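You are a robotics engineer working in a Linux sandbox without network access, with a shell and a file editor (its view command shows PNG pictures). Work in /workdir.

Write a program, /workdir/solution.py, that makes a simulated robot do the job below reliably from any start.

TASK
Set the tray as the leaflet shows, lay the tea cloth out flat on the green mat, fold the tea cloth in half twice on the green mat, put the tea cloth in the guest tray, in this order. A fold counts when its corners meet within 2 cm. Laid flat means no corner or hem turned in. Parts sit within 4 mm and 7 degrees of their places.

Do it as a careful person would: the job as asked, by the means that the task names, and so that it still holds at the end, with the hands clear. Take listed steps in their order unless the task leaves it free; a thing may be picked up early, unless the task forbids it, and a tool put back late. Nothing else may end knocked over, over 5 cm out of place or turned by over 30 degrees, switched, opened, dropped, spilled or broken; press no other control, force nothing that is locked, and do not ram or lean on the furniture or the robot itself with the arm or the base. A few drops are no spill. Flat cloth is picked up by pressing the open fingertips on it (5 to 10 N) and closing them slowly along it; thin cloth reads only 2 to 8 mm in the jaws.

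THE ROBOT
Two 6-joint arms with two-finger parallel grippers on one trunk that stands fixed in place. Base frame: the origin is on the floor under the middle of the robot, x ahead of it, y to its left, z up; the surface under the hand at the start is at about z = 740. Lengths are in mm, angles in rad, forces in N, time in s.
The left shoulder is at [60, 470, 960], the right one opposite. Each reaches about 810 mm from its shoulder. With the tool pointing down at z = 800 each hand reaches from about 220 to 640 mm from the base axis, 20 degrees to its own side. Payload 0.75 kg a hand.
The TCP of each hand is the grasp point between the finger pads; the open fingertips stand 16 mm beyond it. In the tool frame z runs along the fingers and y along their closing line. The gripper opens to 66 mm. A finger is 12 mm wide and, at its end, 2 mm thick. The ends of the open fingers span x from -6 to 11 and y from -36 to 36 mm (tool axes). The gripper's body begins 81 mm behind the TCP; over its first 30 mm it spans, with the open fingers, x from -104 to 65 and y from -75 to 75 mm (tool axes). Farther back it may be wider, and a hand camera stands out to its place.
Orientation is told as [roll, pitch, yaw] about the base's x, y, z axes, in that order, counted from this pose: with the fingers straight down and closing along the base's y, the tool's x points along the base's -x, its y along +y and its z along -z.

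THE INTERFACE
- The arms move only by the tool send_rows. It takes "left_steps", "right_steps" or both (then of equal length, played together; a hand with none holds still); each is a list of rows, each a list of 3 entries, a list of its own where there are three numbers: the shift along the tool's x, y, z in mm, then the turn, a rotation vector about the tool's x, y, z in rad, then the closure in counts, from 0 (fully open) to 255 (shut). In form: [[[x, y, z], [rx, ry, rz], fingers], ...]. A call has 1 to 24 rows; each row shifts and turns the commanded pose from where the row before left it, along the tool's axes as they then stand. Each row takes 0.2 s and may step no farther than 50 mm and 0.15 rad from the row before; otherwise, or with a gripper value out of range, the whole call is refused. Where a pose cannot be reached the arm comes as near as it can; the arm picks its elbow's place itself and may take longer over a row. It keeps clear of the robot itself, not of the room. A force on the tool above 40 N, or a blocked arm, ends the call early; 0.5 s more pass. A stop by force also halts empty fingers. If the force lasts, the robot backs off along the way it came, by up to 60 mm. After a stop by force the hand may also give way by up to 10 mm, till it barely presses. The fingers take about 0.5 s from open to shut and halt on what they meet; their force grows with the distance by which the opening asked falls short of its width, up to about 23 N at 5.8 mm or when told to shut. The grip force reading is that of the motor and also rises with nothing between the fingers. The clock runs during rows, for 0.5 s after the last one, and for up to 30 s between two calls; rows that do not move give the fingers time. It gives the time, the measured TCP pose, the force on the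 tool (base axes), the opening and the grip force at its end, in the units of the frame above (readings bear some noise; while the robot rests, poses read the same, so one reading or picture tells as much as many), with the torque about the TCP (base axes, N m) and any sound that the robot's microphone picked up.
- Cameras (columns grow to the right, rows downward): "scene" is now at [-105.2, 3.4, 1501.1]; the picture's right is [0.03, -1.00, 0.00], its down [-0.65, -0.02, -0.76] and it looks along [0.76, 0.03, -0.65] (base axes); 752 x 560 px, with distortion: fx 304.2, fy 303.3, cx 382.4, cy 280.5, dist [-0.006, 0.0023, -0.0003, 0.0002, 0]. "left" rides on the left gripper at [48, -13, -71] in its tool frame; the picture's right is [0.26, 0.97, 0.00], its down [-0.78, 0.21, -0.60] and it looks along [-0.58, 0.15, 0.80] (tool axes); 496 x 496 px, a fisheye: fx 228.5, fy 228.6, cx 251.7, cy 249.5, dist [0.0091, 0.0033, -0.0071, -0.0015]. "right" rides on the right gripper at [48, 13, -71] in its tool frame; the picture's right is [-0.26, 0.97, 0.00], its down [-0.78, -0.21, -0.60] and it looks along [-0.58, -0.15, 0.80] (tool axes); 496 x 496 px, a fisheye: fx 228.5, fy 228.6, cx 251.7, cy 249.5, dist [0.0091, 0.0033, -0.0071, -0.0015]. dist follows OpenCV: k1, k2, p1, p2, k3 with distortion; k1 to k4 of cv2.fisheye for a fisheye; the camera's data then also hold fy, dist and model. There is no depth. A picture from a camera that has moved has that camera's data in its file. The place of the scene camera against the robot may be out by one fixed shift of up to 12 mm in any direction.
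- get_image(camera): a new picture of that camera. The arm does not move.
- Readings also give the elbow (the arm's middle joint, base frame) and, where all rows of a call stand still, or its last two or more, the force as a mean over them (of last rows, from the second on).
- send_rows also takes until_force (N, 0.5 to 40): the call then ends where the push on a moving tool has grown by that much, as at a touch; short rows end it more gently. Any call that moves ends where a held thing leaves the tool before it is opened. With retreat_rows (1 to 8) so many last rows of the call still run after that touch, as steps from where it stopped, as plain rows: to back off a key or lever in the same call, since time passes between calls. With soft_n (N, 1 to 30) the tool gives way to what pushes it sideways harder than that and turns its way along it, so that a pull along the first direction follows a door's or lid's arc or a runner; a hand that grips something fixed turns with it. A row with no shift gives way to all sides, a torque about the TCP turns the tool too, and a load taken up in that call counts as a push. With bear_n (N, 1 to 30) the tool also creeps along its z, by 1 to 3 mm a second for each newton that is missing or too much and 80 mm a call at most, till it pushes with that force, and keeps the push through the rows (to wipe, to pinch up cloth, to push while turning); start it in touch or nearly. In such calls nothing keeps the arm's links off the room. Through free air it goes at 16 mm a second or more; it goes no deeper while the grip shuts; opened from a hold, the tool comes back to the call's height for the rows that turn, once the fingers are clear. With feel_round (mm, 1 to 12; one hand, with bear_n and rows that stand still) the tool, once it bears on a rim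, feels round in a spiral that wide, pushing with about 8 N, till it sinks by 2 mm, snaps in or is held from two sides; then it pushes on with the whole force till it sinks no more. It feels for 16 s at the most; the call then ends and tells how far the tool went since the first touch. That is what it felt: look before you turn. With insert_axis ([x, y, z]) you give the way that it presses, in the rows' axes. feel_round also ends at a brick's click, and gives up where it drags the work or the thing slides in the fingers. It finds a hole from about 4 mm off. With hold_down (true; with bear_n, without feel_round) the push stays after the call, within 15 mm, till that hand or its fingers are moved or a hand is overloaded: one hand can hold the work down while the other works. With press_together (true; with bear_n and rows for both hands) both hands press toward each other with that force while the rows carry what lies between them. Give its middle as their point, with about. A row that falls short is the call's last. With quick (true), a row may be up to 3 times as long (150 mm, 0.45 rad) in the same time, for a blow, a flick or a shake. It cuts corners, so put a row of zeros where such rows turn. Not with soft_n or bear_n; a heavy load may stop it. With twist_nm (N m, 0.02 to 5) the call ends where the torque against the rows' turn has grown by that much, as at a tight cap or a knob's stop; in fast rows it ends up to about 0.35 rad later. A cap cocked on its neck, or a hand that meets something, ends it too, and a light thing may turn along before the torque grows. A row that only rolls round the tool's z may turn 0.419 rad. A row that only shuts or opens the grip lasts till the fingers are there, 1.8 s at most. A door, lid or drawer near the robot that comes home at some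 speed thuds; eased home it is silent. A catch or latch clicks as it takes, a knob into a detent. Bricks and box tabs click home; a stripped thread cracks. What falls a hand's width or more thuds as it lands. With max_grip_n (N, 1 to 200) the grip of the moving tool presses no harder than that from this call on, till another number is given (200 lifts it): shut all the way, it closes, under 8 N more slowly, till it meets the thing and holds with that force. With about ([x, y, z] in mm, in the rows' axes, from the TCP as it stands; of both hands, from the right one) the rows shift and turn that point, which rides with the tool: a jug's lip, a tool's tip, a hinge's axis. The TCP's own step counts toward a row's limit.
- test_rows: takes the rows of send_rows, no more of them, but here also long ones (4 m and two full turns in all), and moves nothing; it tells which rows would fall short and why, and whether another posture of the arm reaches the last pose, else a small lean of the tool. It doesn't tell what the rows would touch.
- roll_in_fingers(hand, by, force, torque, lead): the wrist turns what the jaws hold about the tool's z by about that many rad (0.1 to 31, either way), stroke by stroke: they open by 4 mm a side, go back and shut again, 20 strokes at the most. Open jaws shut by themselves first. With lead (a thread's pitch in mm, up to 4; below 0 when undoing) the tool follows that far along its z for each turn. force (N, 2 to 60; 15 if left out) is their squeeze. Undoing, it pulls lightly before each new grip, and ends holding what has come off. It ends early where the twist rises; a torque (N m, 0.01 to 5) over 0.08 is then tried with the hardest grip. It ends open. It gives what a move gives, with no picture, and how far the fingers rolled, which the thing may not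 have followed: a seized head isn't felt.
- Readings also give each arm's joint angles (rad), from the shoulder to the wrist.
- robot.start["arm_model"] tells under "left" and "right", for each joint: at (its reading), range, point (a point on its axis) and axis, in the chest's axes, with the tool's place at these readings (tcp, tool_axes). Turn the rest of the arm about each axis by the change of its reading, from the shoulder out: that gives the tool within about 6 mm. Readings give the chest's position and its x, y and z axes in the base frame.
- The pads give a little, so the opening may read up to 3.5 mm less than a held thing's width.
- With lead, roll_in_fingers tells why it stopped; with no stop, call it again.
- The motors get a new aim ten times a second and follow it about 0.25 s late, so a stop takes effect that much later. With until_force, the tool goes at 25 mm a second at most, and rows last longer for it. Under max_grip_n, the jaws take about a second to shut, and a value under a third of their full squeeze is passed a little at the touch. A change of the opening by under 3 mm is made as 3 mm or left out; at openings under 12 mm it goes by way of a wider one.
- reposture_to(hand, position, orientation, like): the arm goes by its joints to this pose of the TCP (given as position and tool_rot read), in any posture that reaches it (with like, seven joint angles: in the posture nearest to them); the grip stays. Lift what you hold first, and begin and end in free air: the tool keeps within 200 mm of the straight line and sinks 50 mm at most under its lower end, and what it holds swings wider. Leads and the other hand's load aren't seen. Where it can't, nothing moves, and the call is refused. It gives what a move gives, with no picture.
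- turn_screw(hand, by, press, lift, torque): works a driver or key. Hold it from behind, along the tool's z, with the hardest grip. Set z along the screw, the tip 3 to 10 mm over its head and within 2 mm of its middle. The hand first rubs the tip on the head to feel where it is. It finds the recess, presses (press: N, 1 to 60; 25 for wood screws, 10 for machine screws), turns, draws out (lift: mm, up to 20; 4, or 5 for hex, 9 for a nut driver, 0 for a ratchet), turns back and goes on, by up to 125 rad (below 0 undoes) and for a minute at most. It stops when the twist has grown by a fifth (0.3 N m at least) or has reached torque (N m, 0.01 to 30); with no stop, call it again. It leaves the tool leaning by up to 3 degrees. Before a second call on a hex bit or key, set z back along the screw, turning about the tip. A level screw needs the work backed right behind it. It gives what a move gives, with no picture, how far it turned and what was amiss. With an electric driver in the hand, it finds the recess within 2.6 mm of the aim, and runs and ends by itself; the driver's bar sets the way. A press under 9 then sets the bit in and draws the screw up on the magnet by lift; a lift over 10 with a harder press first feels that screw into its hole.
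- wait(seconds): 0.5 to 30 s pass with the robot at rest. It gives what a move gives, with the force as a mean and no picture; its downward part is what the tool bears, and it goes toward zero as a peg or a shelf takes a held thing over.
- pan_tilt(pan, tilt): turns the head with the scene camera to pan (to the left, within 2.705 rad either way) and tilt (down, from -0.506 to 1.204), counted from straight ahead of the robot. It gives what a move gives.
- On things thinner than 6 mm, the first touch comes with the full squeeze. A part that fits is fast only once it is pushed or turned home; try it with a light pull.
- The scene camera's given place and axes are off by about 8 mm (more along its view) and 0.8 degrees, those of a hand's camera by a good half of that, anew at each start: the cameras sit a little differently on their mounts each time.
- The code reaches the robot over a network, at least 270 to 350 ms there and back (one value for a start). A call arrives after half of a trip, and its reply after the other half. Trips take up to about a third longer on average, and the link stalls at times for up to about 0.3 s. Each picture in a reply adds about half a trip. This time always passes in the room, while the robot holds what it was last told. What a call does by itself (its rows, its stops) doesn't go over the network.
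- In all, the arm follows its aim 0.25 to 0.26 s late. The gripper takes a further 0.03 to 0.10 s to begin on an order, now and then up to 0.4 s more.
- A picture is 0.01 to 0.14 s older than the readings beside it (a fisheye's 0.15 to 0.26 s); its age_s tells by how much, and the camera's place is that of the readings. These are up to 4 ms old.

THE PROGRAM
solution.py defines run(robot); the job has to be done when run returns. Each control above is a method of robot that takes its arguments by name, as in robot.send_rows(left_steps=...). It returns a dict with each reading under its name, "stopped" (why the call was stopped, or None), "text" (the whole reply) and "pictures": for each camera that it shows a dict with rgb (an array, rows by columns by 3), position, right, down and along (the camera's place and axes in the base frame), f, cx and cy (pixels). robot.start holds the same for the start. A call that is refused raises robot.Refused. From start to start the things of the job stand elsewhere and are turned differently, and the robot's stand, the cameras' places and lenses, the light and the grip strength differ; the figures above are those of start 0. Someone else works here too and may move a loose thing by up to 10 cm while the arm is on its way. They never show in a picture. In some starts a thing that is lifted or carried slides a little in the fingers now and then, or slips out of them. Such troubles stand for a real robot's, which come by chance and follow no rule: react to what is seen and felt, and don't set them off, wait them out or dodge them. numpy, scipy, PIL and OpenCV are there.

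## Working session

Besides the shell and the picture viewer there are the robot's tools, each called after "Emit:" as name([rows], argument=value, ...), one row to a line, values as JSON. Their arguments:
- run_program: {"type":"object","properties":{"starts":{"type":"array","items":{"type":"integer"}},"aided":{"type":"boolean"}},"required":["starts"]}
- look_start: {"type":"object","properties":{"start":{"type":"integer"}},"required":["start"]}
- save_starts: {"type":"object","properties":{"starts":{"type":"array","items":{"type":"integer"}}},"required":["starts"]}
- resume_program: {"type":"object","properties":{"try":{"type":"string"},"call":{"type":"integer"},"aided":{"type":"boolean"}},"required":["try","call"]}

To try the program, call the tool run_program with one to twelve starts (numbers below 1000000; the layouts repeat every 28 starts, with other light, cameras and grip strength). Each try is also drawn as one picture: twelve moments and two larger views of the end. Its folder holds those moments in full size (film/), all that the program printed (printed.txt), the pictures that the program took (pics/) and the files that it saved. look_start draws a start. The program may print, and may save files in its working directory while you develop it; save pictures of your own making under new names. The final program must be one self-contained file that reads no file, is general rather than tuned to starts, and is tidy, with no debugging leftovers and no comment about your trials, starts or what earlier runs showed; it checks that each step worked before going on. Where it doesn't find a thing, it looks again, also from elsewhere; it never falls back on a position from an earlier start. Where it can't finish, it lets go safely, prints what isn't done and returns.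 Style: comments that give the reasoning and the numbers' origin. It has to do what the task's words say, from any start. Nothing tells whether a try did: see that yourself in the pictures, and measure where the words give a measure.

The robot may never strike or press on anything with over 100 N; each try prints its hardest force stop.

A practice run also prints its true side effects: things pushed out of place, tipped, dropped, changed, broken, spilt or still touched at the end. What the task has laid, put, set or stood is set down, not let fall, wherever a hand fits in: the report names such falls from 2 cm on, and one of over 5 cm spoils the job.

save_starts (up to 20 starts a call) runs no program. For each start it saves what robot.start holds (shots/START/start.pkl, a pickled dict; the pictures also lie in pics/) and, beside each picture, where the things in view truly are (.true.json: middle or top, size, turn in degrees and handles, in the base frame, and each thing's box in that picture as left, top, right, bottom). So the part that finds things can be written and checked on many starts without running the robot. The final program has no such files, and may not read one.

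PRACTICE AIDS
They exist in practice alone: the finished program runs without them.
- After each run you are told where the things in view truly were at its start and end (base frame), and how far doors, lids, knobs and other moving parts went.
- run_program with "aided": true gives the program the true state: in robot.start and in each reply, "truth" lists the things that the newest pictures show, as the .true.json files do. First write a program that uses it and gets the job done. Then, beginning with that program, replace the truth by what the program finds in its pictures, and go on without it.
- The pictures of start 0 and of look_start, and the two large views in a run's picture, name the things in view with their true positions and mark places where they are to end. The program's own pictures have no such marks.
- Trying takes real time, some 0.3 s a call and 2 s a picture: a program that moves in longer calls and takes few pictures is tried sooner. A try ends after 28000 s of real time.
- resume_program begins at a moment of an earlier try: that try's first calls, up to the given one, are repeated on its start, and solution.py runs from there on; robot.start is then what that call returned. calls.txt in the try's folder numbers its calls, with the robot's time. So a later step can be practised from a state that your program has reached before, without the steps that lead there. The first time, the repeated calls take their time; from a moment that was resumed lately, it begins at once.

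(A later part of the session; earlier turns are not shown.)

```bash
cd /workdir && cat src/84_folding.py src/86_cloth.py
```

```text
# ----------------------------------------------------------------- folding
# A strip's or a packet's place has its x from the first crease to the hems. The crease
# lies toward the robot, so the strip runs from right to left.

HALF = CLOTH / 2
LOWEST_LEAN = 0.73      # leaning further, a gripper's body would meet the table
FOLD_GRIP = 49.0        # the cloth buckles in steps of a sixth of 100 mm; this takes three of them
FOLD_HANG = HALF - 16   # what hangs below the fingertips from a pinched fold line
FOLD_INSET = 17.0       # from an edge to the middle of the 12 mm wide fingertips
CREASE_GRIP = 40.0      # one finger on the mat, the other two steps into the cloth
SCOOP_GRIP = 44.0
END_SPAN = 110.0        # between the hands at the strip's end
END_HANG = CLOTH - 28   # what hangs below them
END_TAB = np.array([-25.0, 24.0])       # the right hand's fingertips from the corners that it lays down


def outline_of(place, size):
    """Points round a rectangle."""
    corners = rectangle(place, size)
    return np.linspace(corners, np.roll(corners, -1, 0), 6, endpoint=False).reshape(-1, 2)


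def scooping(xy, height, yaw, opening):
    """The right hand leaning low along a strip, with its lower fingertip at xy and that height."""
    axes = about_z(yaw) @ tool_axes(0.0, LOWEST_LEAN, np.pi / 2)
    return at(xy, TABLE + height) + upper(axes) * opening / 2, axes


def on_crease(yaw, tilt, lean):
    """The left hand's axes astride a crease: tilted along it, and leaning back out of the other's way."""
    return about_z(yaw) @ about_y(-lean) @ tool_axes(-np.pi / 2, tilt)


class Folding(Spreading):

    # ---- the first fold
    # Carried corner to corner, so stiff a cloth buckles into a Z. So the hands pinch the fold line
    # itself and lift it: both halves then hang side by side, equally long, and are laid down together.

    def first_fold(self, shape):
        across = heading(shape.place[2])
        # The scene camera looks from this side, so the cloth's ripples show its outline 3 mm too far.
        right, left = shape.halving(across, (FOLD_INSET, FOLD_INSET)) - 3 * across
        poses = {"left": self.touching("left", left, bearing(right - left), FOLD_GRIP),
                 "right": self.touching("right", right, bearing(left - right), FOLD_GRIP)}
        if not all(poses.values()):
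            raise Trouble("there is no room to pinch the fold line")
        if self.pinch(poses, FOLD_GRIP):
            raise Trouble("the fold line could not be pinched")
        pair = Pair(self.arms, self.room, poses)
        pair.start[4] += TAUT
        turned = wrap(self.mat[2] + np.pi / 2 - pair.start[3])
        low, high = self.free_width()
        # Leaning hands clear the robot's deck from x = 335 on.
        crease = np.array([max(335.0, self.mat[0] - MAT_SIZE[0] / 2 + 25),
                           np.clip(15.0, *sorted([min(low + HALF + 12, (low + high) / 2),
                                                  max(high - HALF - 12, (low + high) / 2)]))])

        def station(ahead, height):
            return pair.station(crease + ahead * heading(self.mat[2]), TABLE + height, turned)

        # Straight up first, so that both halves are drawn in alike. Then the hands lean back,
        # and the crease comes down flat instead of standing up between the fingers.
        lifted = [pair.station(pair.start[:2], TABLE + height) for height in (80, 165)]
        pair.go(lifted + [station(FOLD_HANG + 50, 165), station(FOLD_HANG + 50, 175)], 12, (0, 0, 0.6, 1.3))
        self.arms.grip(HANDS, [0] * 3)
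        # The lower half lags behind by the bend under the fingers; a low drag draws it level.
        down = np.r_[laying(station(FOLD_HANG + 50, 0), station(30, 18), FOLD_HANG - 6), [station(22, 9), station(0, 8)]]
        pair.go(down, 10, np.interp(down[:, 2] - TABLE, (18, 60, 150), (LOWEST_LEAN, 1.0, 1.3)))
        self.slip_off(HANDS)

    def strip(self, shape):
        """The place of a cloth that lies neatly folded once; else None."""
        place = shape.place + [0, 0, 0 if shape.size[0] < shape.size[1] else -np.pi / 2]
        place[2] = wrap(place[2] + 0.5, np.pi) - 0.5
        corners = [shape.nearest(point, 25) for point in rectangle(place, (HALF, CLOTH))]
        if not all(corners):
            return None
        # Hems that miss each other by 20 mm make the strip 20 mm longer or 10 mm wider.
        tips = local(place, [corner.tip for corner in corners])
        widths, lengths = tips[[1, 2], 0] - tips[[0, 3], 0], tips[[3, 2], 1] - tips[[0, 1], 1]
        self.measured = widths, lengths
        return place if (abs(widths - 149) < 13).all() and (abs(lengths - 300) < 17).all() else None

    # ---- the second fold
    # Two layers can't be pinched evenly from above. So the left hand lifts the crease's right end,
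    # the right hand slides a finger under the corners there, and both lift the strip. They lay its
    # free end down and bring the held end back onto it; that way neither hand has to turn over.

    def crease_pose(self, end, yaw, depth=11.0):
        """The left hand's pinch at a crease's right end, and its tilt; None if out of reach."""
        for inset in (10.0, 20.0, 30.0):
            pose = self.touching("left", world(np.r_[end, yaw], [depth, inset]), yaw - np.pi / 2, CREASE_GRIP, 0.4)
            if pose:
                return pose, np.arcsin(-pose[1][2, 0])
        return None

    def lifted(self, pinch, tilt, yaw):
        """Where the left hand raises the crease's end to, so that the strip's end slopes down to the corners."""
        return [self.arms.swung("left", pinch[0] + about_z(yaw) @ way,
                                on_crease(yaw, tilt + 0.0025 * way[2], 0.003 * way[2]))
                for way in ([8, 8, 40], [25, 20, 100])]

    @staticmethod
    def scoop_path(corner, holder, yaw):
        """The right hand's way under the sloping end: in where that is high, then along it to the corners."""
        along = unit(holder[:2] - 10 * left_of(heading(yaw)) - corner)
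        return [scooping(corner + a * along - depth * left_of(along), height, yaw, SCOOP_GRIP)
                for a, depth, height in SCOOP]

    def can_pick(self, place):
        """Whether the hands can take the right end of a strip that lies there."""
        end, corner = rectangle(place, (HALF, CLOTH))[:2]
        found = self.crease_pose(end, place[2])
        holder = found and self.lifted(*found, place[2])[-1]
        if not holder:
            return False
        path = self.scoop_path(world(np.r_[corner, place[2]], [-21, -9]), holder[0], place[2])
        return all(self.fits("right", pose, SCOOP_GRIP) and hands_apart([holder, pose]) > 0 for pose in path)

    def slide_for_pick(self, place):
        """Stroke the strip, with a hand on each end, to the nearest place where it can be picked."""
        def way(goal):
            return norm(rectangle(goal, (HALF, CLOTH)) - rectangle(place, (HALF, CLOTH))).max()

        goals = [np.r_[self.mat[:2] + [x, y], yaw] for x in range(-120, 81, 10) for y in range(-80, 81, 10)
                 for yaw in np.arange(-1.6, 0.31, 0.1)]
        # It arrives some 6 mm off. Where the mat is narrow, a corner may lie beside it for this while.
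        for least in (5, -15, -40):
            room = [goal for goal in goals if self.margin(outline_of(goal, (HALF, CLOTH))) > least
                    and self.room.distance(at(outline_of(goal, (HALF, CLOTH)), TABLE), ["deck"]) > 5]
            for goal in sorted(room, key=way):
                if all(self.can_pick(goal + off) for off in ([0, 0, 0], [6, -6, 0])):
                    places = np.linspace(place, goal, 5)
                    paths = {hand: self.stroking(hand, [world(p, [-10, SIDE[hand] * (HALF - 35)]) for p in places])
                             for hand in HANDS}
                    if all(paths.values()):
                        return self.stroke(paths)
        raise Trouble("the mat leaves no place for the second fold within reach")

    def pick_end(self, place):
        """Take the strip's right end with both hands. Returns the left hand's tilt."""
        arms, yaw = self.arms, place[2]
        out, along = heading(yaw), left_of(heading(yaw))
        end, corner = rectangle(place, (HALF, CLOTH))[:2]
        for depth in DEPTHS:
            near = self.close_up({"left": self.crease_pose(end, yaw)[0]}, 70.0, 180.0)["left"]
            found = near and self.crease_pose(near.outmost(-out - along, end, 30), yaw, depth)
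            if not found:
                raise Trouble("the end of the crease is not where it was")
            pinch, tilt = found
            self.come_over({"left": (pinch[0] + 30 * UP, pinch[1])}, CREASE_GRIP)
            self.bear_down({"left": pinch}, 4.0)
            arms.glide(["left"], np.linspace(CREASE_GRIP, 14, 6)[1:])
            arms.grip(["left"], [0, 0])
            # A thick bunch holds more of the upper layer than of the lower, and would skew them.
            if 0.6 < arms.opening["left"] < 6.5:
                break
            self.unpinch(["left"], CREASE_GRIP)
        else:
            raise Trouble("the crease could not be pinched")
        self.come_over({"right": scooping(corner - 45 * out - 55 * along, 40, yaw, SCOOP_GRIP)}, SCOOP_GRIP)
        arms.move({"left": self.lifted(pinch, tilt, yaw)}, SLOW)
        if not self.holds("left"):
            raise Trouble("the crease could not be pinched")
        arms.grip(["right"], [SCOOP_GRIP])
        corner = corner - 21 * out - 9 * along      # the lift draws it in
        near = Shape.seen(arms.look("right"), corner, 160.0, TABLE + 3, 0.5, 500)
        if near is None:
            raise Trouble("the strip's corners are not to be seen")
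        self.corner = corner = near.outmost(0.5 * out - along, corner, 50)
        path = self.scoop_path(corner, arms.pose("left")[0], yaw)
        if not all(self.fits("right", pose, SCOOP_GRIP) for pose in path):
            raise Trouble("there is no room under the strip's end")
        arms.move({"right": path}, SLOW)
        # The lower finger stays where it is while the jaws shut.
        point, axes = path[-1]
        arms.move({"right": (point - upper(axes) * (SCOOP_GRIP - 12) / 2, axes)}, 4, opening=(SCOOP_GRIP, 12.0))
        arms.grip(["right"], [0, 0])
        return tilt

    def end_poses(self, stations, tilt):
        """Both hands at the strip's end; None if they don't fit. A station is the right hand's x, y and
        height, the strip's yaw, and how far (0 to 1) the strip has turned from level to hanging."""
        paths = {hand: [] for hand in HANDS}
        for x, y, height, yaw, hang in stations:
            point = np.array([x, y, TABLE + height])
            # The left hand holds 12 mm nearer to the end, and turns with the crease.
            beside = about_z(yaw) @ [-END_SPAN, -12 * np.cos(hang * np.pi / 2), 12 * np.sin(hang * np.pi / 2)]
            poses = [self.arms.swung("left", point + beside, on_crease(yaw, tilt + 0.9 * hang, 0.15 * (1 - hang))),
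                     self.arms.swung("right", point, scooping(point, 0, yaw, 0)[1])]
            if not all(poses) or hands_apart(poses) < 0 or min(self.room.clearance(pose, 0.0) for pose in poses) < 3:
                return None
            for hand, pose in zip(HANDS, poses):
                paths[hand].append(pose)
        return paths

    def carry_end(self, stations, tilt, speed):
        paths = self.end_poses(stations, tilt)
        if paths is None:
            raise Trouble("the hands can't reach where the strip has to go")
        self.arms.move(paths, speed)

    @staticmethod
    def laying_foot(foot, aside):
        """Stations from the hang until half of the strip lies with its free corners at the place foot.
        The layer that touches first would slide out past the other; a brush that goes aside, toward
        the hems, holds it back."""
        ways = [(-38 - aside, -91, END_HANG + 15), (-38 - 0.7 * aside, -66, END_HANG - 6), (-38, -15, END_HANG - 20),
                (-33, 55, 0.82 * END_HANG), (-38, 109, 0.69 * END_HANG), (-38, 164, 140)]
        return [(*world(foot, way[:2]), way[2], foot[2], 1.0) for way in ways]

    @staticmethod
    def folding_back(foot, shares):
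        """Stations on the quarter circle that brings the held corners onto those at foot."""
        return [(*world(foot, [END_TAB[0], HALF - (HALF - END_TAB[1]) * np.sin(share * np.pi / 2)]),
                 12 + 123 * np.cos(share * np.pi / 2), foot[2], 1 - share) for share in shares]

    def foot_place(self, tilt):
        """Where to lay the free corners: on the mat, and with every station within reach."""
        feet = [np.r_[self.mat[:2] + [x, y], yaw] for x in range(-30, 161, 15) for y in range(-155, 41, 10)
                for yaw in np.arange(-1.2, 0.61, 0.15)]
        for foot in sorted(feet, key=lambda foot: norm(foot[:2] - [485, -100]) + 200 * abs(foot[2])):
            packet = np.r_[world(foot, [-HALF / 2, HALF / 2]), foot[2]]
            leaving = scooping(world(foot, END_TAB + [60, 0]), 12, foot[2], 14.0)
            if self.margin(outline_of(packet, (HALF + 10, HALF + 10))) > 12 and self.fits("right", leaving, 14.0) and self.end_poses(
                    self.laying_foot(foot, 70.0) + self.folding_back(foot + [10, 0, 0], (0.5, 1)), tilt):
                return foot
        raise Trouble("the mat leaves no place for the second fold within reach")

    def second_fold(self, place):
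        arms = self.arms
        tilt = self.pick_end(place)
        goal = self.foot_place(tilt)
        start = np.r_[arms.pose("right")[0][:2], place[2]]
        self.carry_end([(*world(start, way[:2]), way[2], place[2], hang) for *way, hang in
                        ((25, 0, 70, 0.3), (35, 0, 140, 0.7), (35, 15, 220, 1), (35, 35, END_HANG + 25, 1))], tilt, 12)
        # One layer reads about 1 mm, two read over 2.
        if arms.opening["right"] < 1.6:
            raise Trouble("the right hand has not got both corners")
        for aside in ASIDE:
            stations = self.laying_foot(goal, aside)
            self.carry_end([np.add(stations[0], [0, 30, 15, 0, 0]), stations[0]], tilt, 16)
            arms.grip(HANDS, [0] * 4)       # the swinging dies away
            self.carry_end(stations[1:], tilt, 12)
            foot = self.see_foot(goal)
            self.carry_end(self.folding_back(foot, (0, 0.22, 0.44)), tilt, SLOW)
            arms.grip(HANDS, [0])
            corners = self.see_corners(arms.look("right"), foot)
            if norm(corners[0] - corners[1]) < 17 or aside == ASIDE[-1]:
                break
            self.carry_end([np.add(station, [0, 0, 15, 0, 0]) for station in stations[:1:-1]], tilt, 16)
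        foot[:2] = corners.mean(0)
        self.carry_end(self.folding_back(foot, (0.6, 0.78, 0.89, 1)), tilt, SLOW)
        # Drawn out backward, the lower finger would drag the upper half along. Sideways it
        # can't, because the left hand still holds the crease.
        point, axes = arms.pose("right")
        arms.move({"right": (point + 7 * upper(axes), axes)}, 4, opening=14.0)
        arms.grip(["right"], [14.0])
        arms.shift(["right"], lambda axes: [about_z(foot[2]) @ way for way in ([25, 0, 0], [48, -8, 0], [48, -40, 40])], SLOW)
        self.let_go(["left"])
        return foot

    def see_foot(self, goal):
        """The place of the strip's free corners, from the scene camera."""
        shape = Shape.seen(self.arms.look("scene"), world(goal, [-HALF / 2, 0]), 320.0, least_area=3000)
        if shape is None:
            raise Trouble("the strip's free end is not to be seen")
        out, along = heading(goal[2]), left_of(heading(goal[2]))
        end, corner = (shape.outmost(s * out - along, world(goal, [(s - 1) * HALF / 2, 0]), 80) for s in (-1, 1))
        if abs(norm(corner - end) - HALF) > 30:
            raise Trouble("the strip's free end does not lie flat")
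        return np.r_[corner, bearing(corner - end)]

    @staticmethod
    def see_corners(view, foot):
        """The two outermost corners of those near the place foot: toward the hems, and toward the end."""
        shape = Shape.seen(view, foot[:2], 120.0, TABLE + 3, 0.4, 300)
        if shape is None:
            raise Trouble("the corners are not to be seen")
        out, along = heading(foot[2]), left_of(heading(foot[2]))
        return np.array([shape.outmost(way, foot[:2], 36) for way in (out - 0.3 * along, 0.3 * out - along)])


TAUT = 0.0
ASIDE = (55.0, 70.0, 71.0)
SCOOP = ((38, -18, 16), (38, -6, 4), (38, 18, 3), (25, 18, 4))
DEPTHS = (11.0, 7.0, 14.0)


# ------------------------------------------------- the cloth from start to end

PACKET_GRIP = 52.0


class Cloth(Folding):

    def packet(self, shape, yaw):
        """The place of a cloth that lies neatly folded twice, turned by about yaw; else None."""
        place = np.r_[shape.place[:2], yaw + wrap(shape.place[2] - yaw, np.pi / 2)]
        self.measured = shape.size, shape.area / HALF ** 2
        return place if (abs(shape.size - 157) < 20).all() and shape.area > 0.85 * HALF ** 2 else None

    def in_tray(self, shape):
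        return (abs(local(self.tray, shape.outline) - COMPARTMENT) < COMPARTMENT_SIZE / 2 + 4).all()

    def into_tray(self, place):
        """Pinch the middle of the first crease, which closes all four layers, and draw the packet
        into the tray with that side ahead."""
        arms, out, yaw = self.arms, heading(place[2]), place[2] - np.pi / 2
        middle = world(place, [-HALF / 2, 0])
        pose = self.touching("right", middle + 16 * out, yaw, PACKET_GRIP, -0.2)
        near = pose and self.close_up({"right": pose}, 70.0, 180.0)["right"]
        pose = near and self.touching("right", near.inside(middle, out, 16), yaw, PACKET_GRIP, -0.2)
        if not pose:
            raise Trouble("there is no room to pinch the folded cloth")
        if self.pinch({"right": pose}, PACKET_GRIP, 25.0) or arms.opening["right"] < 2:
            raise Trouble("the folded cloth could not be pinched")
        start, box = pose[0][:2], np.r_[world(self.tray, COMPARTMENT), self.tray[2]]
        turned = wrap(box[2] - yaw - 1) + 1

        def station(xy, height, share, lean):
            axes = turn(at(lean * heading(box[2]), 0.0)) @ tool_axes(yaw + share * turned, -0.2 * (1 - share))
            pose = arms.swung("right", at(xy, TABLE + height), axes)
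            if not self.fits("right", pose, 14.0):
                raise Trouble("the way into the tray is not free")
            return pose

        before = world(box, [0, 140])
        arms.move({"right": [station(start + share * (before - start), height, turning, lean)
                             for share, height, turning, lean in CARRY]
                   + [station(world(box, [0, y]), height, 1, lean) for y, height, lean in STOW]}, 10)
        self.slip_off(["right"])
        return box[2] + np.pi / 2

    def fold_and_stow(self):
        """Each round looks at the cloth and takes the next step. A fold that has gone awry is
        opened again by laying the cloth out anew."""
        folds, yaw = 0, 0.0
        for _ in range(ROUNDS):
            try:
                shape = self.survey()
                packet = self.packet(shape, yaw) if folds == 2 else None
                strip = self.strip(shape) if folds else None
                if packet is not None and self.in_tray(shape):
                    return
                if packet is not None:
                    yaw = self.into_tray(packet)
                elif strip is None:
                    folds = 0
                    shape = self.spread()
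                    folds = 1
                    self.first_fold(shape)
                elif self.can_pick(strip):
                    yaw = self.second_fold(strip)[2]
                    folds = 2
                else:
                    self.slide_for_pick(strip)
            except Trouble as trouble:
                self.recover(trouble)
        raise Trouble("the tea cloth is not folded and in the tray")


ROUNDS = 16
CARRY = ((0.3, 35, 0.4, 0.0), (0.65, 45, 0.8, 0.2), (1.0, 55, 1.0, 0.45))
STOW = ((60, 60, 0.6), (-10, 45, 0.72), (-52, 24, 0.72))
```

```bash
cd /workdir && cat src/10_geometry.py src/40_arms.py
```

```text
import re
from contextlib import suppress

import cv2
import numpy as np
from scipy.optimize import least_squares
from scipy.spatial.transform import Rotation

HANDS = ("left", "right")
SIDE = {"left": 1.0, "right": -1.0}
UP = np.array([0.0, 0.0, 1.0])
TABLE = 740.0                       # top of the table and of the mat


class Trouble(Exception):
    """A step could not be done; the text says which."""


class Crowded(Trouble):
    def __init__(self):
        super().__init__("the hands would touch each other")


# ---------------------------------------------------------------- geometry

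def unit(v):
    v = np.asarray(v, float)
    return v / (np.linalg.norm(v, axis=-1, keepdims=True) + 1e-12)


def norm(v):
    return np.linalg.norm(v, axis=-1)


def at(xy, z):
    """The point(s) xy at height z."""
    xy = np.asarray(xy, float)[..., :2]
    return np.concatenate([xy, np.broadcast_to(np.asarray(z, float), xy.shape[:-1])[..., None]], -1)


def heading(angle):
    return np.stack([np.cos(angle), np.sin(angle)], -1)


def bearing(v):
    return np.arctan2(v[..., 1], v[..., 0])


def wrap(angle, period=2 * np.pi):
    return (angle + period / 2) % period - period / 2


def turn(vector):
    return cv2.Rodrigues(np.asarray(vector, float))[0]


def turn_of(matrix):
    return Rotation.from_matrix(matrix).as_rotvec()


def about_z(a):
    c, s = np.cos(a), np.sin(a)
    return np.array([[c, -s, 0], [s, c, 0], [0, 0, 1.0]])


def about_y(a):
    c, s = np.cos(a), np.sin(a)
    return np.array([[c, 0, s], [0, 1.0, 0], [-s, 0, c]])


def tool_axes(yaw, tilt=0.0, toward=None):
    """Tool axes: fingers down, the hand camera looking along yaw, then the fingers
    swung by tilt toward the bearing `toward` (yaw itself if left out)."""
    toward = yaw if toward is None else toward
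    swing = turn(tilt * np.array([np.sin(toward), -np.cos(toward), 0.0]))
    return swing @ about_z(yaw) @ np.diag([-1.0, 1.0, -1.0])


def yaw_of(axes):
    return bearing(axes[:, 1]) - np.pi / 2


def left_of(v):
    return np.stack([-v[..., 1], v[..., 0]], -1)


def rectangle(place, size):
    """Corners, counter-clockwise from the near right, of a rectangle at (x, y, yaw)."""
    signs = np.array([[-1, -1], [1, -1], [1, 1], [-1, 1]]) * np.asarray(size) / 2
    return place[:2] + signs @ about_z(place[2])[:2, :2].T


def local(place, points):
    """Points in the axes of a thing at (x, y, yaw)."""
    return (np.asarray(points, float)[..., :2] - place[:2]) @ about_z(place[2])[:2, :2]


def world(place, points):
    return np.asarray(points, float) @ about_z(place[2])[:2, :2].T + place[:2]


# -------------------------------------------------------------- kinematics
# Lengths are those of robot.start["arm_model"] with all joints at zero. The
# reading's third joint is fixed and left out; the left arm's roll joints count
# the other way round.

SHOULDER = {"left": np.array([60.0, 470.0, 960.0]), "right": np.array([60.0, -470.0, 960.0])}
JOINT_SIGN = {"left": np.array([-1.0, 1, 1, -1, 1, -1]), "right": np.ones(6)}
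UPPER_ARM = np.array([59.6, 0.0, 300.0])
FOREARM = 300.0
HAND = 199.7
# The joints' ranges less a margin; the elbow and the wrist also stay clear of straight.
JOINT_LOW = np.array([-2.9, -1.7, 0.47, -2.9, 0.2, -2.9])
JOINT_HIGH = np.array([2.9, 1.17, 3.0, 2.9, 2.1, 2.9])


def forward(hand, q):
    """TCP, tool axes, elbow and wrist at joint angles q."""
    upper = about_z(q[0]) @ about_y(q[1])
    fore = upper @ about_y(q[2])
    axes = fore @ about_z(q[3]) @ about_y(q[4]) @ about_z(q[5])
    elbow = SHOULDER[hand] + upper @ UPPER_ARM
    wrist = elbow + FOREARM * fore[:, 2]
    return wrist + HAND * axes[:, 2], axes, elbow, wrist


def inverse(hand, position, axes):
    """Elbow-up joint angles for a pose, or None beyond the arm's length."""
    w = position - HAND * axes[:, 2] - SHOULDER[hand]
    a, kink = norm(UPPER_ARM), np.arctan2(UPPER_ARM[0], UPPER_ARM[2])
    cosine = (w @ w - a * a - FOREARM ** 2) / (2 * a * FOREARM)
    if abs(cosine) > 1:
        return None
    bend = np.arccos(cosine)
    q0 = np.arctan2(w[1], w[0])
    q1 = (np.arctan2(norm(w[:2]), w[2]) - kink
          - np.arctan2(FOREARM * np.sin(bend), a + FOREARM * cosine))
    q2 = bend + kink
    m = (about_z(q0) @ about_y(q1 + q2)).T @ axes
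    return np.array([q0, q1, q2, np.arctan2(m[1, 2], m[0, 2]),
                     np.arccos(np.clip(m[2, 2], -1, 1)), np.arctan2(m[2, 1], -m[2, 0])])


def camera_mount(hand):
    """Nominal place and axes (right, down, along) of a hand camera in its tool frame."""
    s = SIDE[hand]
    along = unit([-0.5767, 0.1528 * s, 0.8025])
    right = np.array([0.256 * s, 0.9667, 0.0])
    right = unit(right - along * (right @ along))
    return np.array([48.0, -12.7 * s, -70.7]), np.stack([right, np.cross(along, right), along], 1)


MOUNT = {hand: camera_mount(hand) for hand in HANDS}


# ------------------------------------------------------------------ motion
# A joint comes to rest short of its aim by its friction, and the shoulder and elbow sag.
# Both were read off joint angles against commands and are added to the aim beforehand.

FRICTION = np.array([2.3, 12.5, 7.0, 2.5, 3.0, 2.5]) * 1e-3     # rad
TAKE_UP = np.array([2.0, 2.0, 5.0, 4.0, 4.0, 4.0]) * 1e-3       # travel over which it is added
STIFFNESS = 2.0                         # N per mm that the aim lies below a surface
FULL_OPEN = 66.0
FAST, STEADY, SLOW = 34.0, 20.0, 8.0    # mm a row
TRUNK_FRONT, TRUNK_SIDE = 183.0, 330.0  # the robot keeps its wrists out of this space
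TURN_ARM = 300.0                        # a turn of 1 rad counts as so many mm of path


def sag(hand, q):
    elbow, wrist = (norm((p - SHOULDER[hand])[:2]) for p in forward(hand, q)[2:])
    return np.array([0, 2.3e-5 * (elbow + 1.4 * wrist), 2.7e-5 * (wrist - elbow), 0, 0, 0])


def between(a, b, share):
    """The pose that share of the way from pose a to pose b."""
    return a[0] + share * (b[0] - a[0]), a[1] @ turn(share * turn_of(a[1].T @ b[1]))


class Arms:
    """Both arms in the calibrated frame. A pose is (fingertips' middle, tool axes)."""

    def __init__(self, robot):
        self.robot = robot
        self.calibration = Calibration(np.zeros(3), np.zeros(3))
        self.q, self.opening, self.force = {}, {}, {}
        self._read(robot.start)
        self.aim = {hand: self.q[hand] - sag(hand, self.q[hand]) for hand in HANDS}
        self.closure = {hand: 0 for hand in HANDS}

    def _read(self, reply):
        self.reply = reply
        for hand in HANDS:
            axes = Rotation.from_euler("xyz", reply[hand + "_tool_rot"]).as_matrix() @ tool_axes(0.0)
            q = inverse(hand, np.array(reply[hand + "_position"], float), axes)
            read = np.array(reply[hand + "_joint angles"])[[0, 1, 3, 4, 5, 6]] * JOINT_SIGN[hand]
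            self.q[hand] = q if q is not None and abs(q - read).max() < 0.02 else read
            self.opening[hand] = reply[hand + "_grip_width"]
            self.force[hand] = np.array(reply.get(hand + "_mean force", reply[hand + "_contact_force"]))

    def pose(self, hand, q=None):
        position, axes = self.calibration.tool(hand, self.q[hand] if q is None else q)
        return position + axes @ TIP, axes

    def joints(self, hand, pose):
        return self.calibration.joints(hand, pose[0] - pose[1] @ TIP, pose[1])

    def look(self, camera):
        view = View(camera, self.robot.get_image(camera=camera)["pictures"][camera])
        view.opening = self.opening.get(camera)
        view.image *= self.calibration.gain.get(camera, 1)
        return self.calibration.place(view)

    def _send(self, aims, bearable="as was asked", **options):
        """Play joint aims, one a row and hand. Returns whether it was stopped for the bearable reason."""
        count = len(next(iter(aims.values())))
        size = int(np.ceil(count / np.ceil(count / 24)))
        for first in range(0, count, size):
            steps = {}
            for hand, series in aims.items():
                steps[hand + "_steps"] = rows = []
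                position, axes = forward(hand, self.aim[hand])[:2]
                for aim, closure in series[first:first + size]:
                    ahead, turned = forward(hand, aim)[:2]
                    shift, twist = (ahead - position) @ axes, turn_of(axes.T @ turned)
                    rows.append([shift.round(3).tolist(), twist.round(5).tolist(), int(closure)])
                    position, axes, self.aim[hand], self.closure[hand] = ahead, turned, aim, closure
            reply = self.robot.send_rows(**steps, **options)
            self._read(reply)
            if reply["stopped"]:
                for hand in aims:       # a stop sets the command to the measured pose
                    self.aim[hand] = self.q[hand].copy()
                if bearable not in reply["stopped"]:
                    raise Trouble("a move was " + reply["stopped"].split(";")[0])
                return True
            short = re.findall(r"short by ([\d.]+) mm", reply["text"])
            if short:
                for hand in aims:       # the command now lies where the arm got to
                    self.aim[hand] = self.q[hand] - sag(hand, self.q[hand])
                if max(map(float, short)) > 12:
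                    raise Trouble("an arm fell short of its aim")
        return False

    def _track(self, hand, poses, lengths, shares):
        """Joint angles at those shares of a chain of straight lines from the present pose."""
        chain = [self.pose(hand)] + poses
        ends = np.r_[0, np.cumsum(lengths)]
        track = []
        for s in shares * ends[-1]:
            i = min(np.searchsorted(ends, s, "right"), len(poses)) - 1
            track.append(self.joints(hand, between(chain[i], chain[i + 1], (s - ends[i]) / lengths[i])))
        if track[-1] is None:
            raise Trouble("the %s hand can't reach %s" % (hand, poses[-1][0].round()))
        # Where the line leaves the arm's range, the joints go straight across the gap.
        track = [self.q[hand]] + track
        known = [i for i, q in enumerate(track) if q is not None]
        return np.array([np.interp(np.arange(1, len(track)), known, [track[i][j] for i in known])
                         for j in range(6)]).T

    def _lengths(self, hand, poses):
        chain = [self.pose(hand)] + poses
        return [max(norm(b[0] - a[0]), TURN_ARM * norm(turn_of(a[1].T @ b[1])), 1e-3)
                for a, b in zip(chain, chain[1:])]

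    def move(self, paths, speed=FAST, opening=None, free=True, **options):
        """Move hands through poses: paths is {hand: pose or list of poses}. Paths with equally
        many poses keep step. opening is one width, or two between which it changes on the way.
        free says that the hands end clear of everything."""
        paths = {hand: path if isinstance(path, list) else [path] for hand, path in paths.items()}
        lengths = {hand: self._lengths(hand, path) for hand, path in paths.items()}
        if len({len(path) for path in paths.values()}) == 1:
            lengths = dict.fromkeys(paths, np.max(list(lengths.values()), 0))
        length = max(sum(legs) for legs in lengths.values())
        count = int(np.ceil(length / speed))
        for _ in range(9):
            # Ease in and out, so that nothing swings and the joints end on their friction's edge.
            pace = np.ones(count)
            if length > 8:
                pace = np.r_[0.5, pace[1:], 0.55, 0.25]
            shares = np.cumsum(pace) / pace.sum()
            tracks = {hand: self._track(hand, path, lengths[hand], shares) for hand, path in paths.items()}
            aims, leans = {}, {}
            for hand, track in tracks.items():
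                closures = [self.closure[hand] if opening is None else
                            self.counts(np.interp(share, (0, 1), np.broadcast_to(opening, 2))) for share in shares]
                before = self.q[hand]
                lean = np.clip((self.aim[hand] + sag(hand, before) - before) / FRICTION, -1, 1)
                aims[hand], sure = [], np.zeros(6)
                for q, closure in zip(track, closures):
                    lean = np.clip(lean + (q - before) / TAKE_UP, -1, 1)
                    sure = np.where((q - before) * lean >= 0, sure + abs(q - before), 0)
                    aims[hand].append((q - sag(hand, q) + lean * FRICTION, closure))
                    before = q
                leans[hand] = lean, sure > 2 * TAKE_UP
            if all(self._within_a_row(hand, aims[hand]) for hand in aims):
                break
            count += 1 + count // 4
        else:
            raise Trouble("a wrist would have to spin round on the way")
        gaps = [hands_apart([self.pose(hand, tracks[hand][i] if hand in tracks else None) for hand in HANDS])
                for i in range(len(shares))]
        if min(gaps) < min(-4.0, gaps[0] - 1):      # the model is some 15 mm too fat
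            raise Crowded()
        stopped = self._send(aims, **options)
        if free and not stopped:
            # What a joint still lacks is a steady error of the aim; later moves make up for it.
            for hand, (lean, moved) in leans.items():
                resting = self.q[hand] - sag(hand, self.q[hand]) + lean * FRICTION
                self.aim[hand] = np.where(moved, resting, self.aim[hand])
        return stopped

    def _within_a_row(self, hand, aims):
        poses = [forward(hand, aim)[:2] for aim in [self.aim[hand]] + [a[0] for a in aims]]
        return all(norm(b[0] - a[0]) < 49 and norm(turn_of(a[1].T @ b[1])) < 0.147
                   for a, b in zip(poses, poses[1:]))

    def centre(self, targets, offset=np.zeros(3), within=0.7):
        """Bring the fingertips, or a point at that offset from them in the tool's axes, over
        {hand: (x, y)}. Only the arm's foot and the wrist turn: they have little friction."""
        def spot(hand, q):
            position, axes = self.calibration.tool(hand, q)
            return (position + axes @ (TIP + offset))[:2]

        for _ in range(4):
            aims = {}
            for hand, target in targets.items():
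                here = spot(hand, self.q[hand])
                if norm(target[:2] - here) > within:
                    joints = np.eye(6)[[0, 4]]
                    levers = np.array([spot(hand, self.q[hand] + 1e-3 * j) - here for j in joints]) / 1e-3
                    change = np.linalg.solve(levers.T, target[:2] - here) @ joints
                    aims[hand] = [(self.aim[hand] + np.clip(1.1 * change, -0.03, 0.03), self.closure[hand])]
            if not aims:
                break
            self._send(aims)

    @staticmethod
    def counts(opening):
        return int(round(255 * (1 - np.clip(opening / FULL_OPEN, 0, 1))))

    def grip(self, hands, openings, **options):
        """Rows that stand still and take the fingers through these openings (mm)."""
        self._send({hand: [(self.aim[hand], self.counts(w)) for w in openings] for hand in hands}, **options)

    def glide(self, hands, openings):
        """The same at an even 0.2 s a row: a slight roll to and fro keeps rows from waiting."""
        roll = np.array([0, 0, 0, 0, 0, 0.002])
        aims = {hand: self.aim[hand] for hand in hands}
        rows = {hand: [(aims[hand] + i % 2 * roll, self.counts(w)) for i, w in enumerate(openings)] for hand in hands}
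        # Cloth that brushes the pads while it buckles can count as a thing that got lost.
        if self._send(rows, "left the tool"):
            self._send({hand: rows[hand][-1:] for hand in hands}, "left the tool")

    def press(self, hands, force):
        """With the fingertips on something, shift their aim until they push with about that force.
        Returns how far each aim was raised."""
        raised = dict.fromkeys(hands, 0.0)
        for _ in range(5):
            aims = {}
            for hand in hands:
                step = np.clip((self.force[hand][2] - force) / STIFFNESS, -4, 3)
                position, axes = forward(hand, self.aim[hand])[:2]
                aim = inverse(hand, position + step * UP, axes)
                if abs(step) > 1.2 and aim is not None:
                    aims[hand] = [(aim, self.closure[hand])]
                    raised[hand] += step
            if not aims:
                break
            self._send(aims)
        return raised

    def reaches(self, hand, pose):
        """Whether the pose leaves every joint room for corrections."""
        q = self.joints(hand, pose)
        if q is None or (q < JOINT_LOW + 0.09).any() or (q > JOINT_HIGH - 0.06).any():
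            return False
        wrist = forward(hand, q)[3]
        return wrist[0] > TRUNK_FRONT or abs(wrist[1]) > TRUNK_SIDE

    def swung(self, hand, point, axes, least=0.0, most=1.3):
        """A pose at point: these axes with the fingers swung away from the shoulder (close by,
        toward it) just as far as the reach needs. None if there is none."""
        outward = bearing(point - SHOULDER[hand])
        for tilt in sorted(np.arange(least - 0.6, most + 1e-6, 0.03), key=lambda tilt: abs(tilt - least)):
            pose = np.array(point, float), turn(tilt * np.array([np.sin(outward), -np.cos(outward), 0])) @ axes
            if self.reaches(hand, pose):
                return pose
        return None

    def reaching(self, hand, point, yaw=None, least=0.0, most=1.0):
        """The same from upright fingers."""
        yaw = bearing(point - SHOULDER[hand]) if yaw is None else yaw
        return self.swung(hand, point, tool_axes(yaw), least, most)

    def shift(self, hands, ways, speed):
        """Move hands through the offsets ways(tool axes) from where they are, as far as they reach."""
        paths = {}
        for hand in hands:
            point, axes = self.pose(hand)
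            path = [self.swung(hand, point + way, axes) for way in ways(axes)]
            if any(path):
                paths[hand] = [pose for pose in path if pose]
        if paths:
            self.move(paths, speed)

    def parked(self, hand):
        """Beside the table's middle, where the hand hides nothing from the scene camera."""
        return np.array([290.0, 640.0 * SIDE[hand], 985.0]), tool_axes(0.0)

    def park(self, hands=HANDS):
        paths = {}
        for hand in hands:
            position, axes = self.pose(hand)
            # Up first: at 900 the fingertips clear all that stands on the table.
            rise = self.swung(hand, at(position, 900.0), axes) if position[2] < 880 else None
            paths[hand] = ([rise] if rise else []) + [self.parked(hand)]
        # Hands that are in each other's way go one by one; where rising would meet, straight out.
        for order in ([hands], [hands[:1], hands[1:]], [hands[1:], hands[:1]]):
            for first in (0, -1):
                try:
                    for group in filter(None, order):
                        self.move({hand: paths[hand][first:] for hand in group})
                    return
                except Crowded:
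                    pass
        raise Crowded()


def calibrate(arms):
    """Find mat and tray, and fit the errors of arms and cameras."""
    arms.park()
    for pan, tilt in ((0.0, 0.85), (0.0, 0.7), (0.25, 0.95), (-0.25, 0.95)):
        arms.robot.pan_tilt(pan=pan, tilt=tilt)
        arms.robot.wait(seconds=0.5)
        scene = arms.look("scene")
        mat, tray = find_mat_and_tray(scene)
        if mat is not None and tray is not None:
            break
    else:
        raise Trouble("the green mat or the guest tray was not found")
    calibration = arms.calibration = Calibration(mat, tray)
    views = {"scene": [scene], "left": [], "right": []}
    # Each hand looks at the edges from places and turns that move every joint. Entries:
    # x from the mat's middle, y from it toward the hand's side, height, yaw inward, tilt.
    near_mat = [(-160, 40, 980, 0.2, 0.0), (-60, 20, 900, 0.9, 0.4), (-150, 0, 890, -0.1, 0.0)]
    aside = [(-130, 290, 960, 0.5, 0.0), (0, 270, 900, 0.8, 0.0), (-140, 250, 900, 0.0, 0.35)]
    for first in HANDS:
        for stations in zip(near_mat, aside):
            poses = {}
            for hand in HANDS:
                x, y, z, yaw, tilt = stations[hand != first]
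                point = at(mat[:2] + [x, y * SIDE[hand]], z)
                point[0] = np.clip(point[0], 280, 430)      # short of the leaflet
                poses[hand] = arms.reaching(hand, point, -yaw * SIDE[hand], tilt)
            arms.move({hand: pose for hand, pose in poses.items() if pose})
            arms.grip(HANDS, [FULL_OPEN])
            for hand in HANDS:
                views[hand].append(arms.look(hand))
    for series in views.values():
        calibration.balance(series)
        for view in series:
            calibration.add(view, ["mat", "tray"] + ["fingers"] * (view.name in HANDS))
    fitted = calibration.solve()
    for hand in HANDS:
        if fitted.get((hand, "mat"), 0) < 200 or fitted.get((hand, "fingers"), 0) < 100:
            raise Trouble("the %s hand's camera could not be calibrated" % hand)
    return fitted
```

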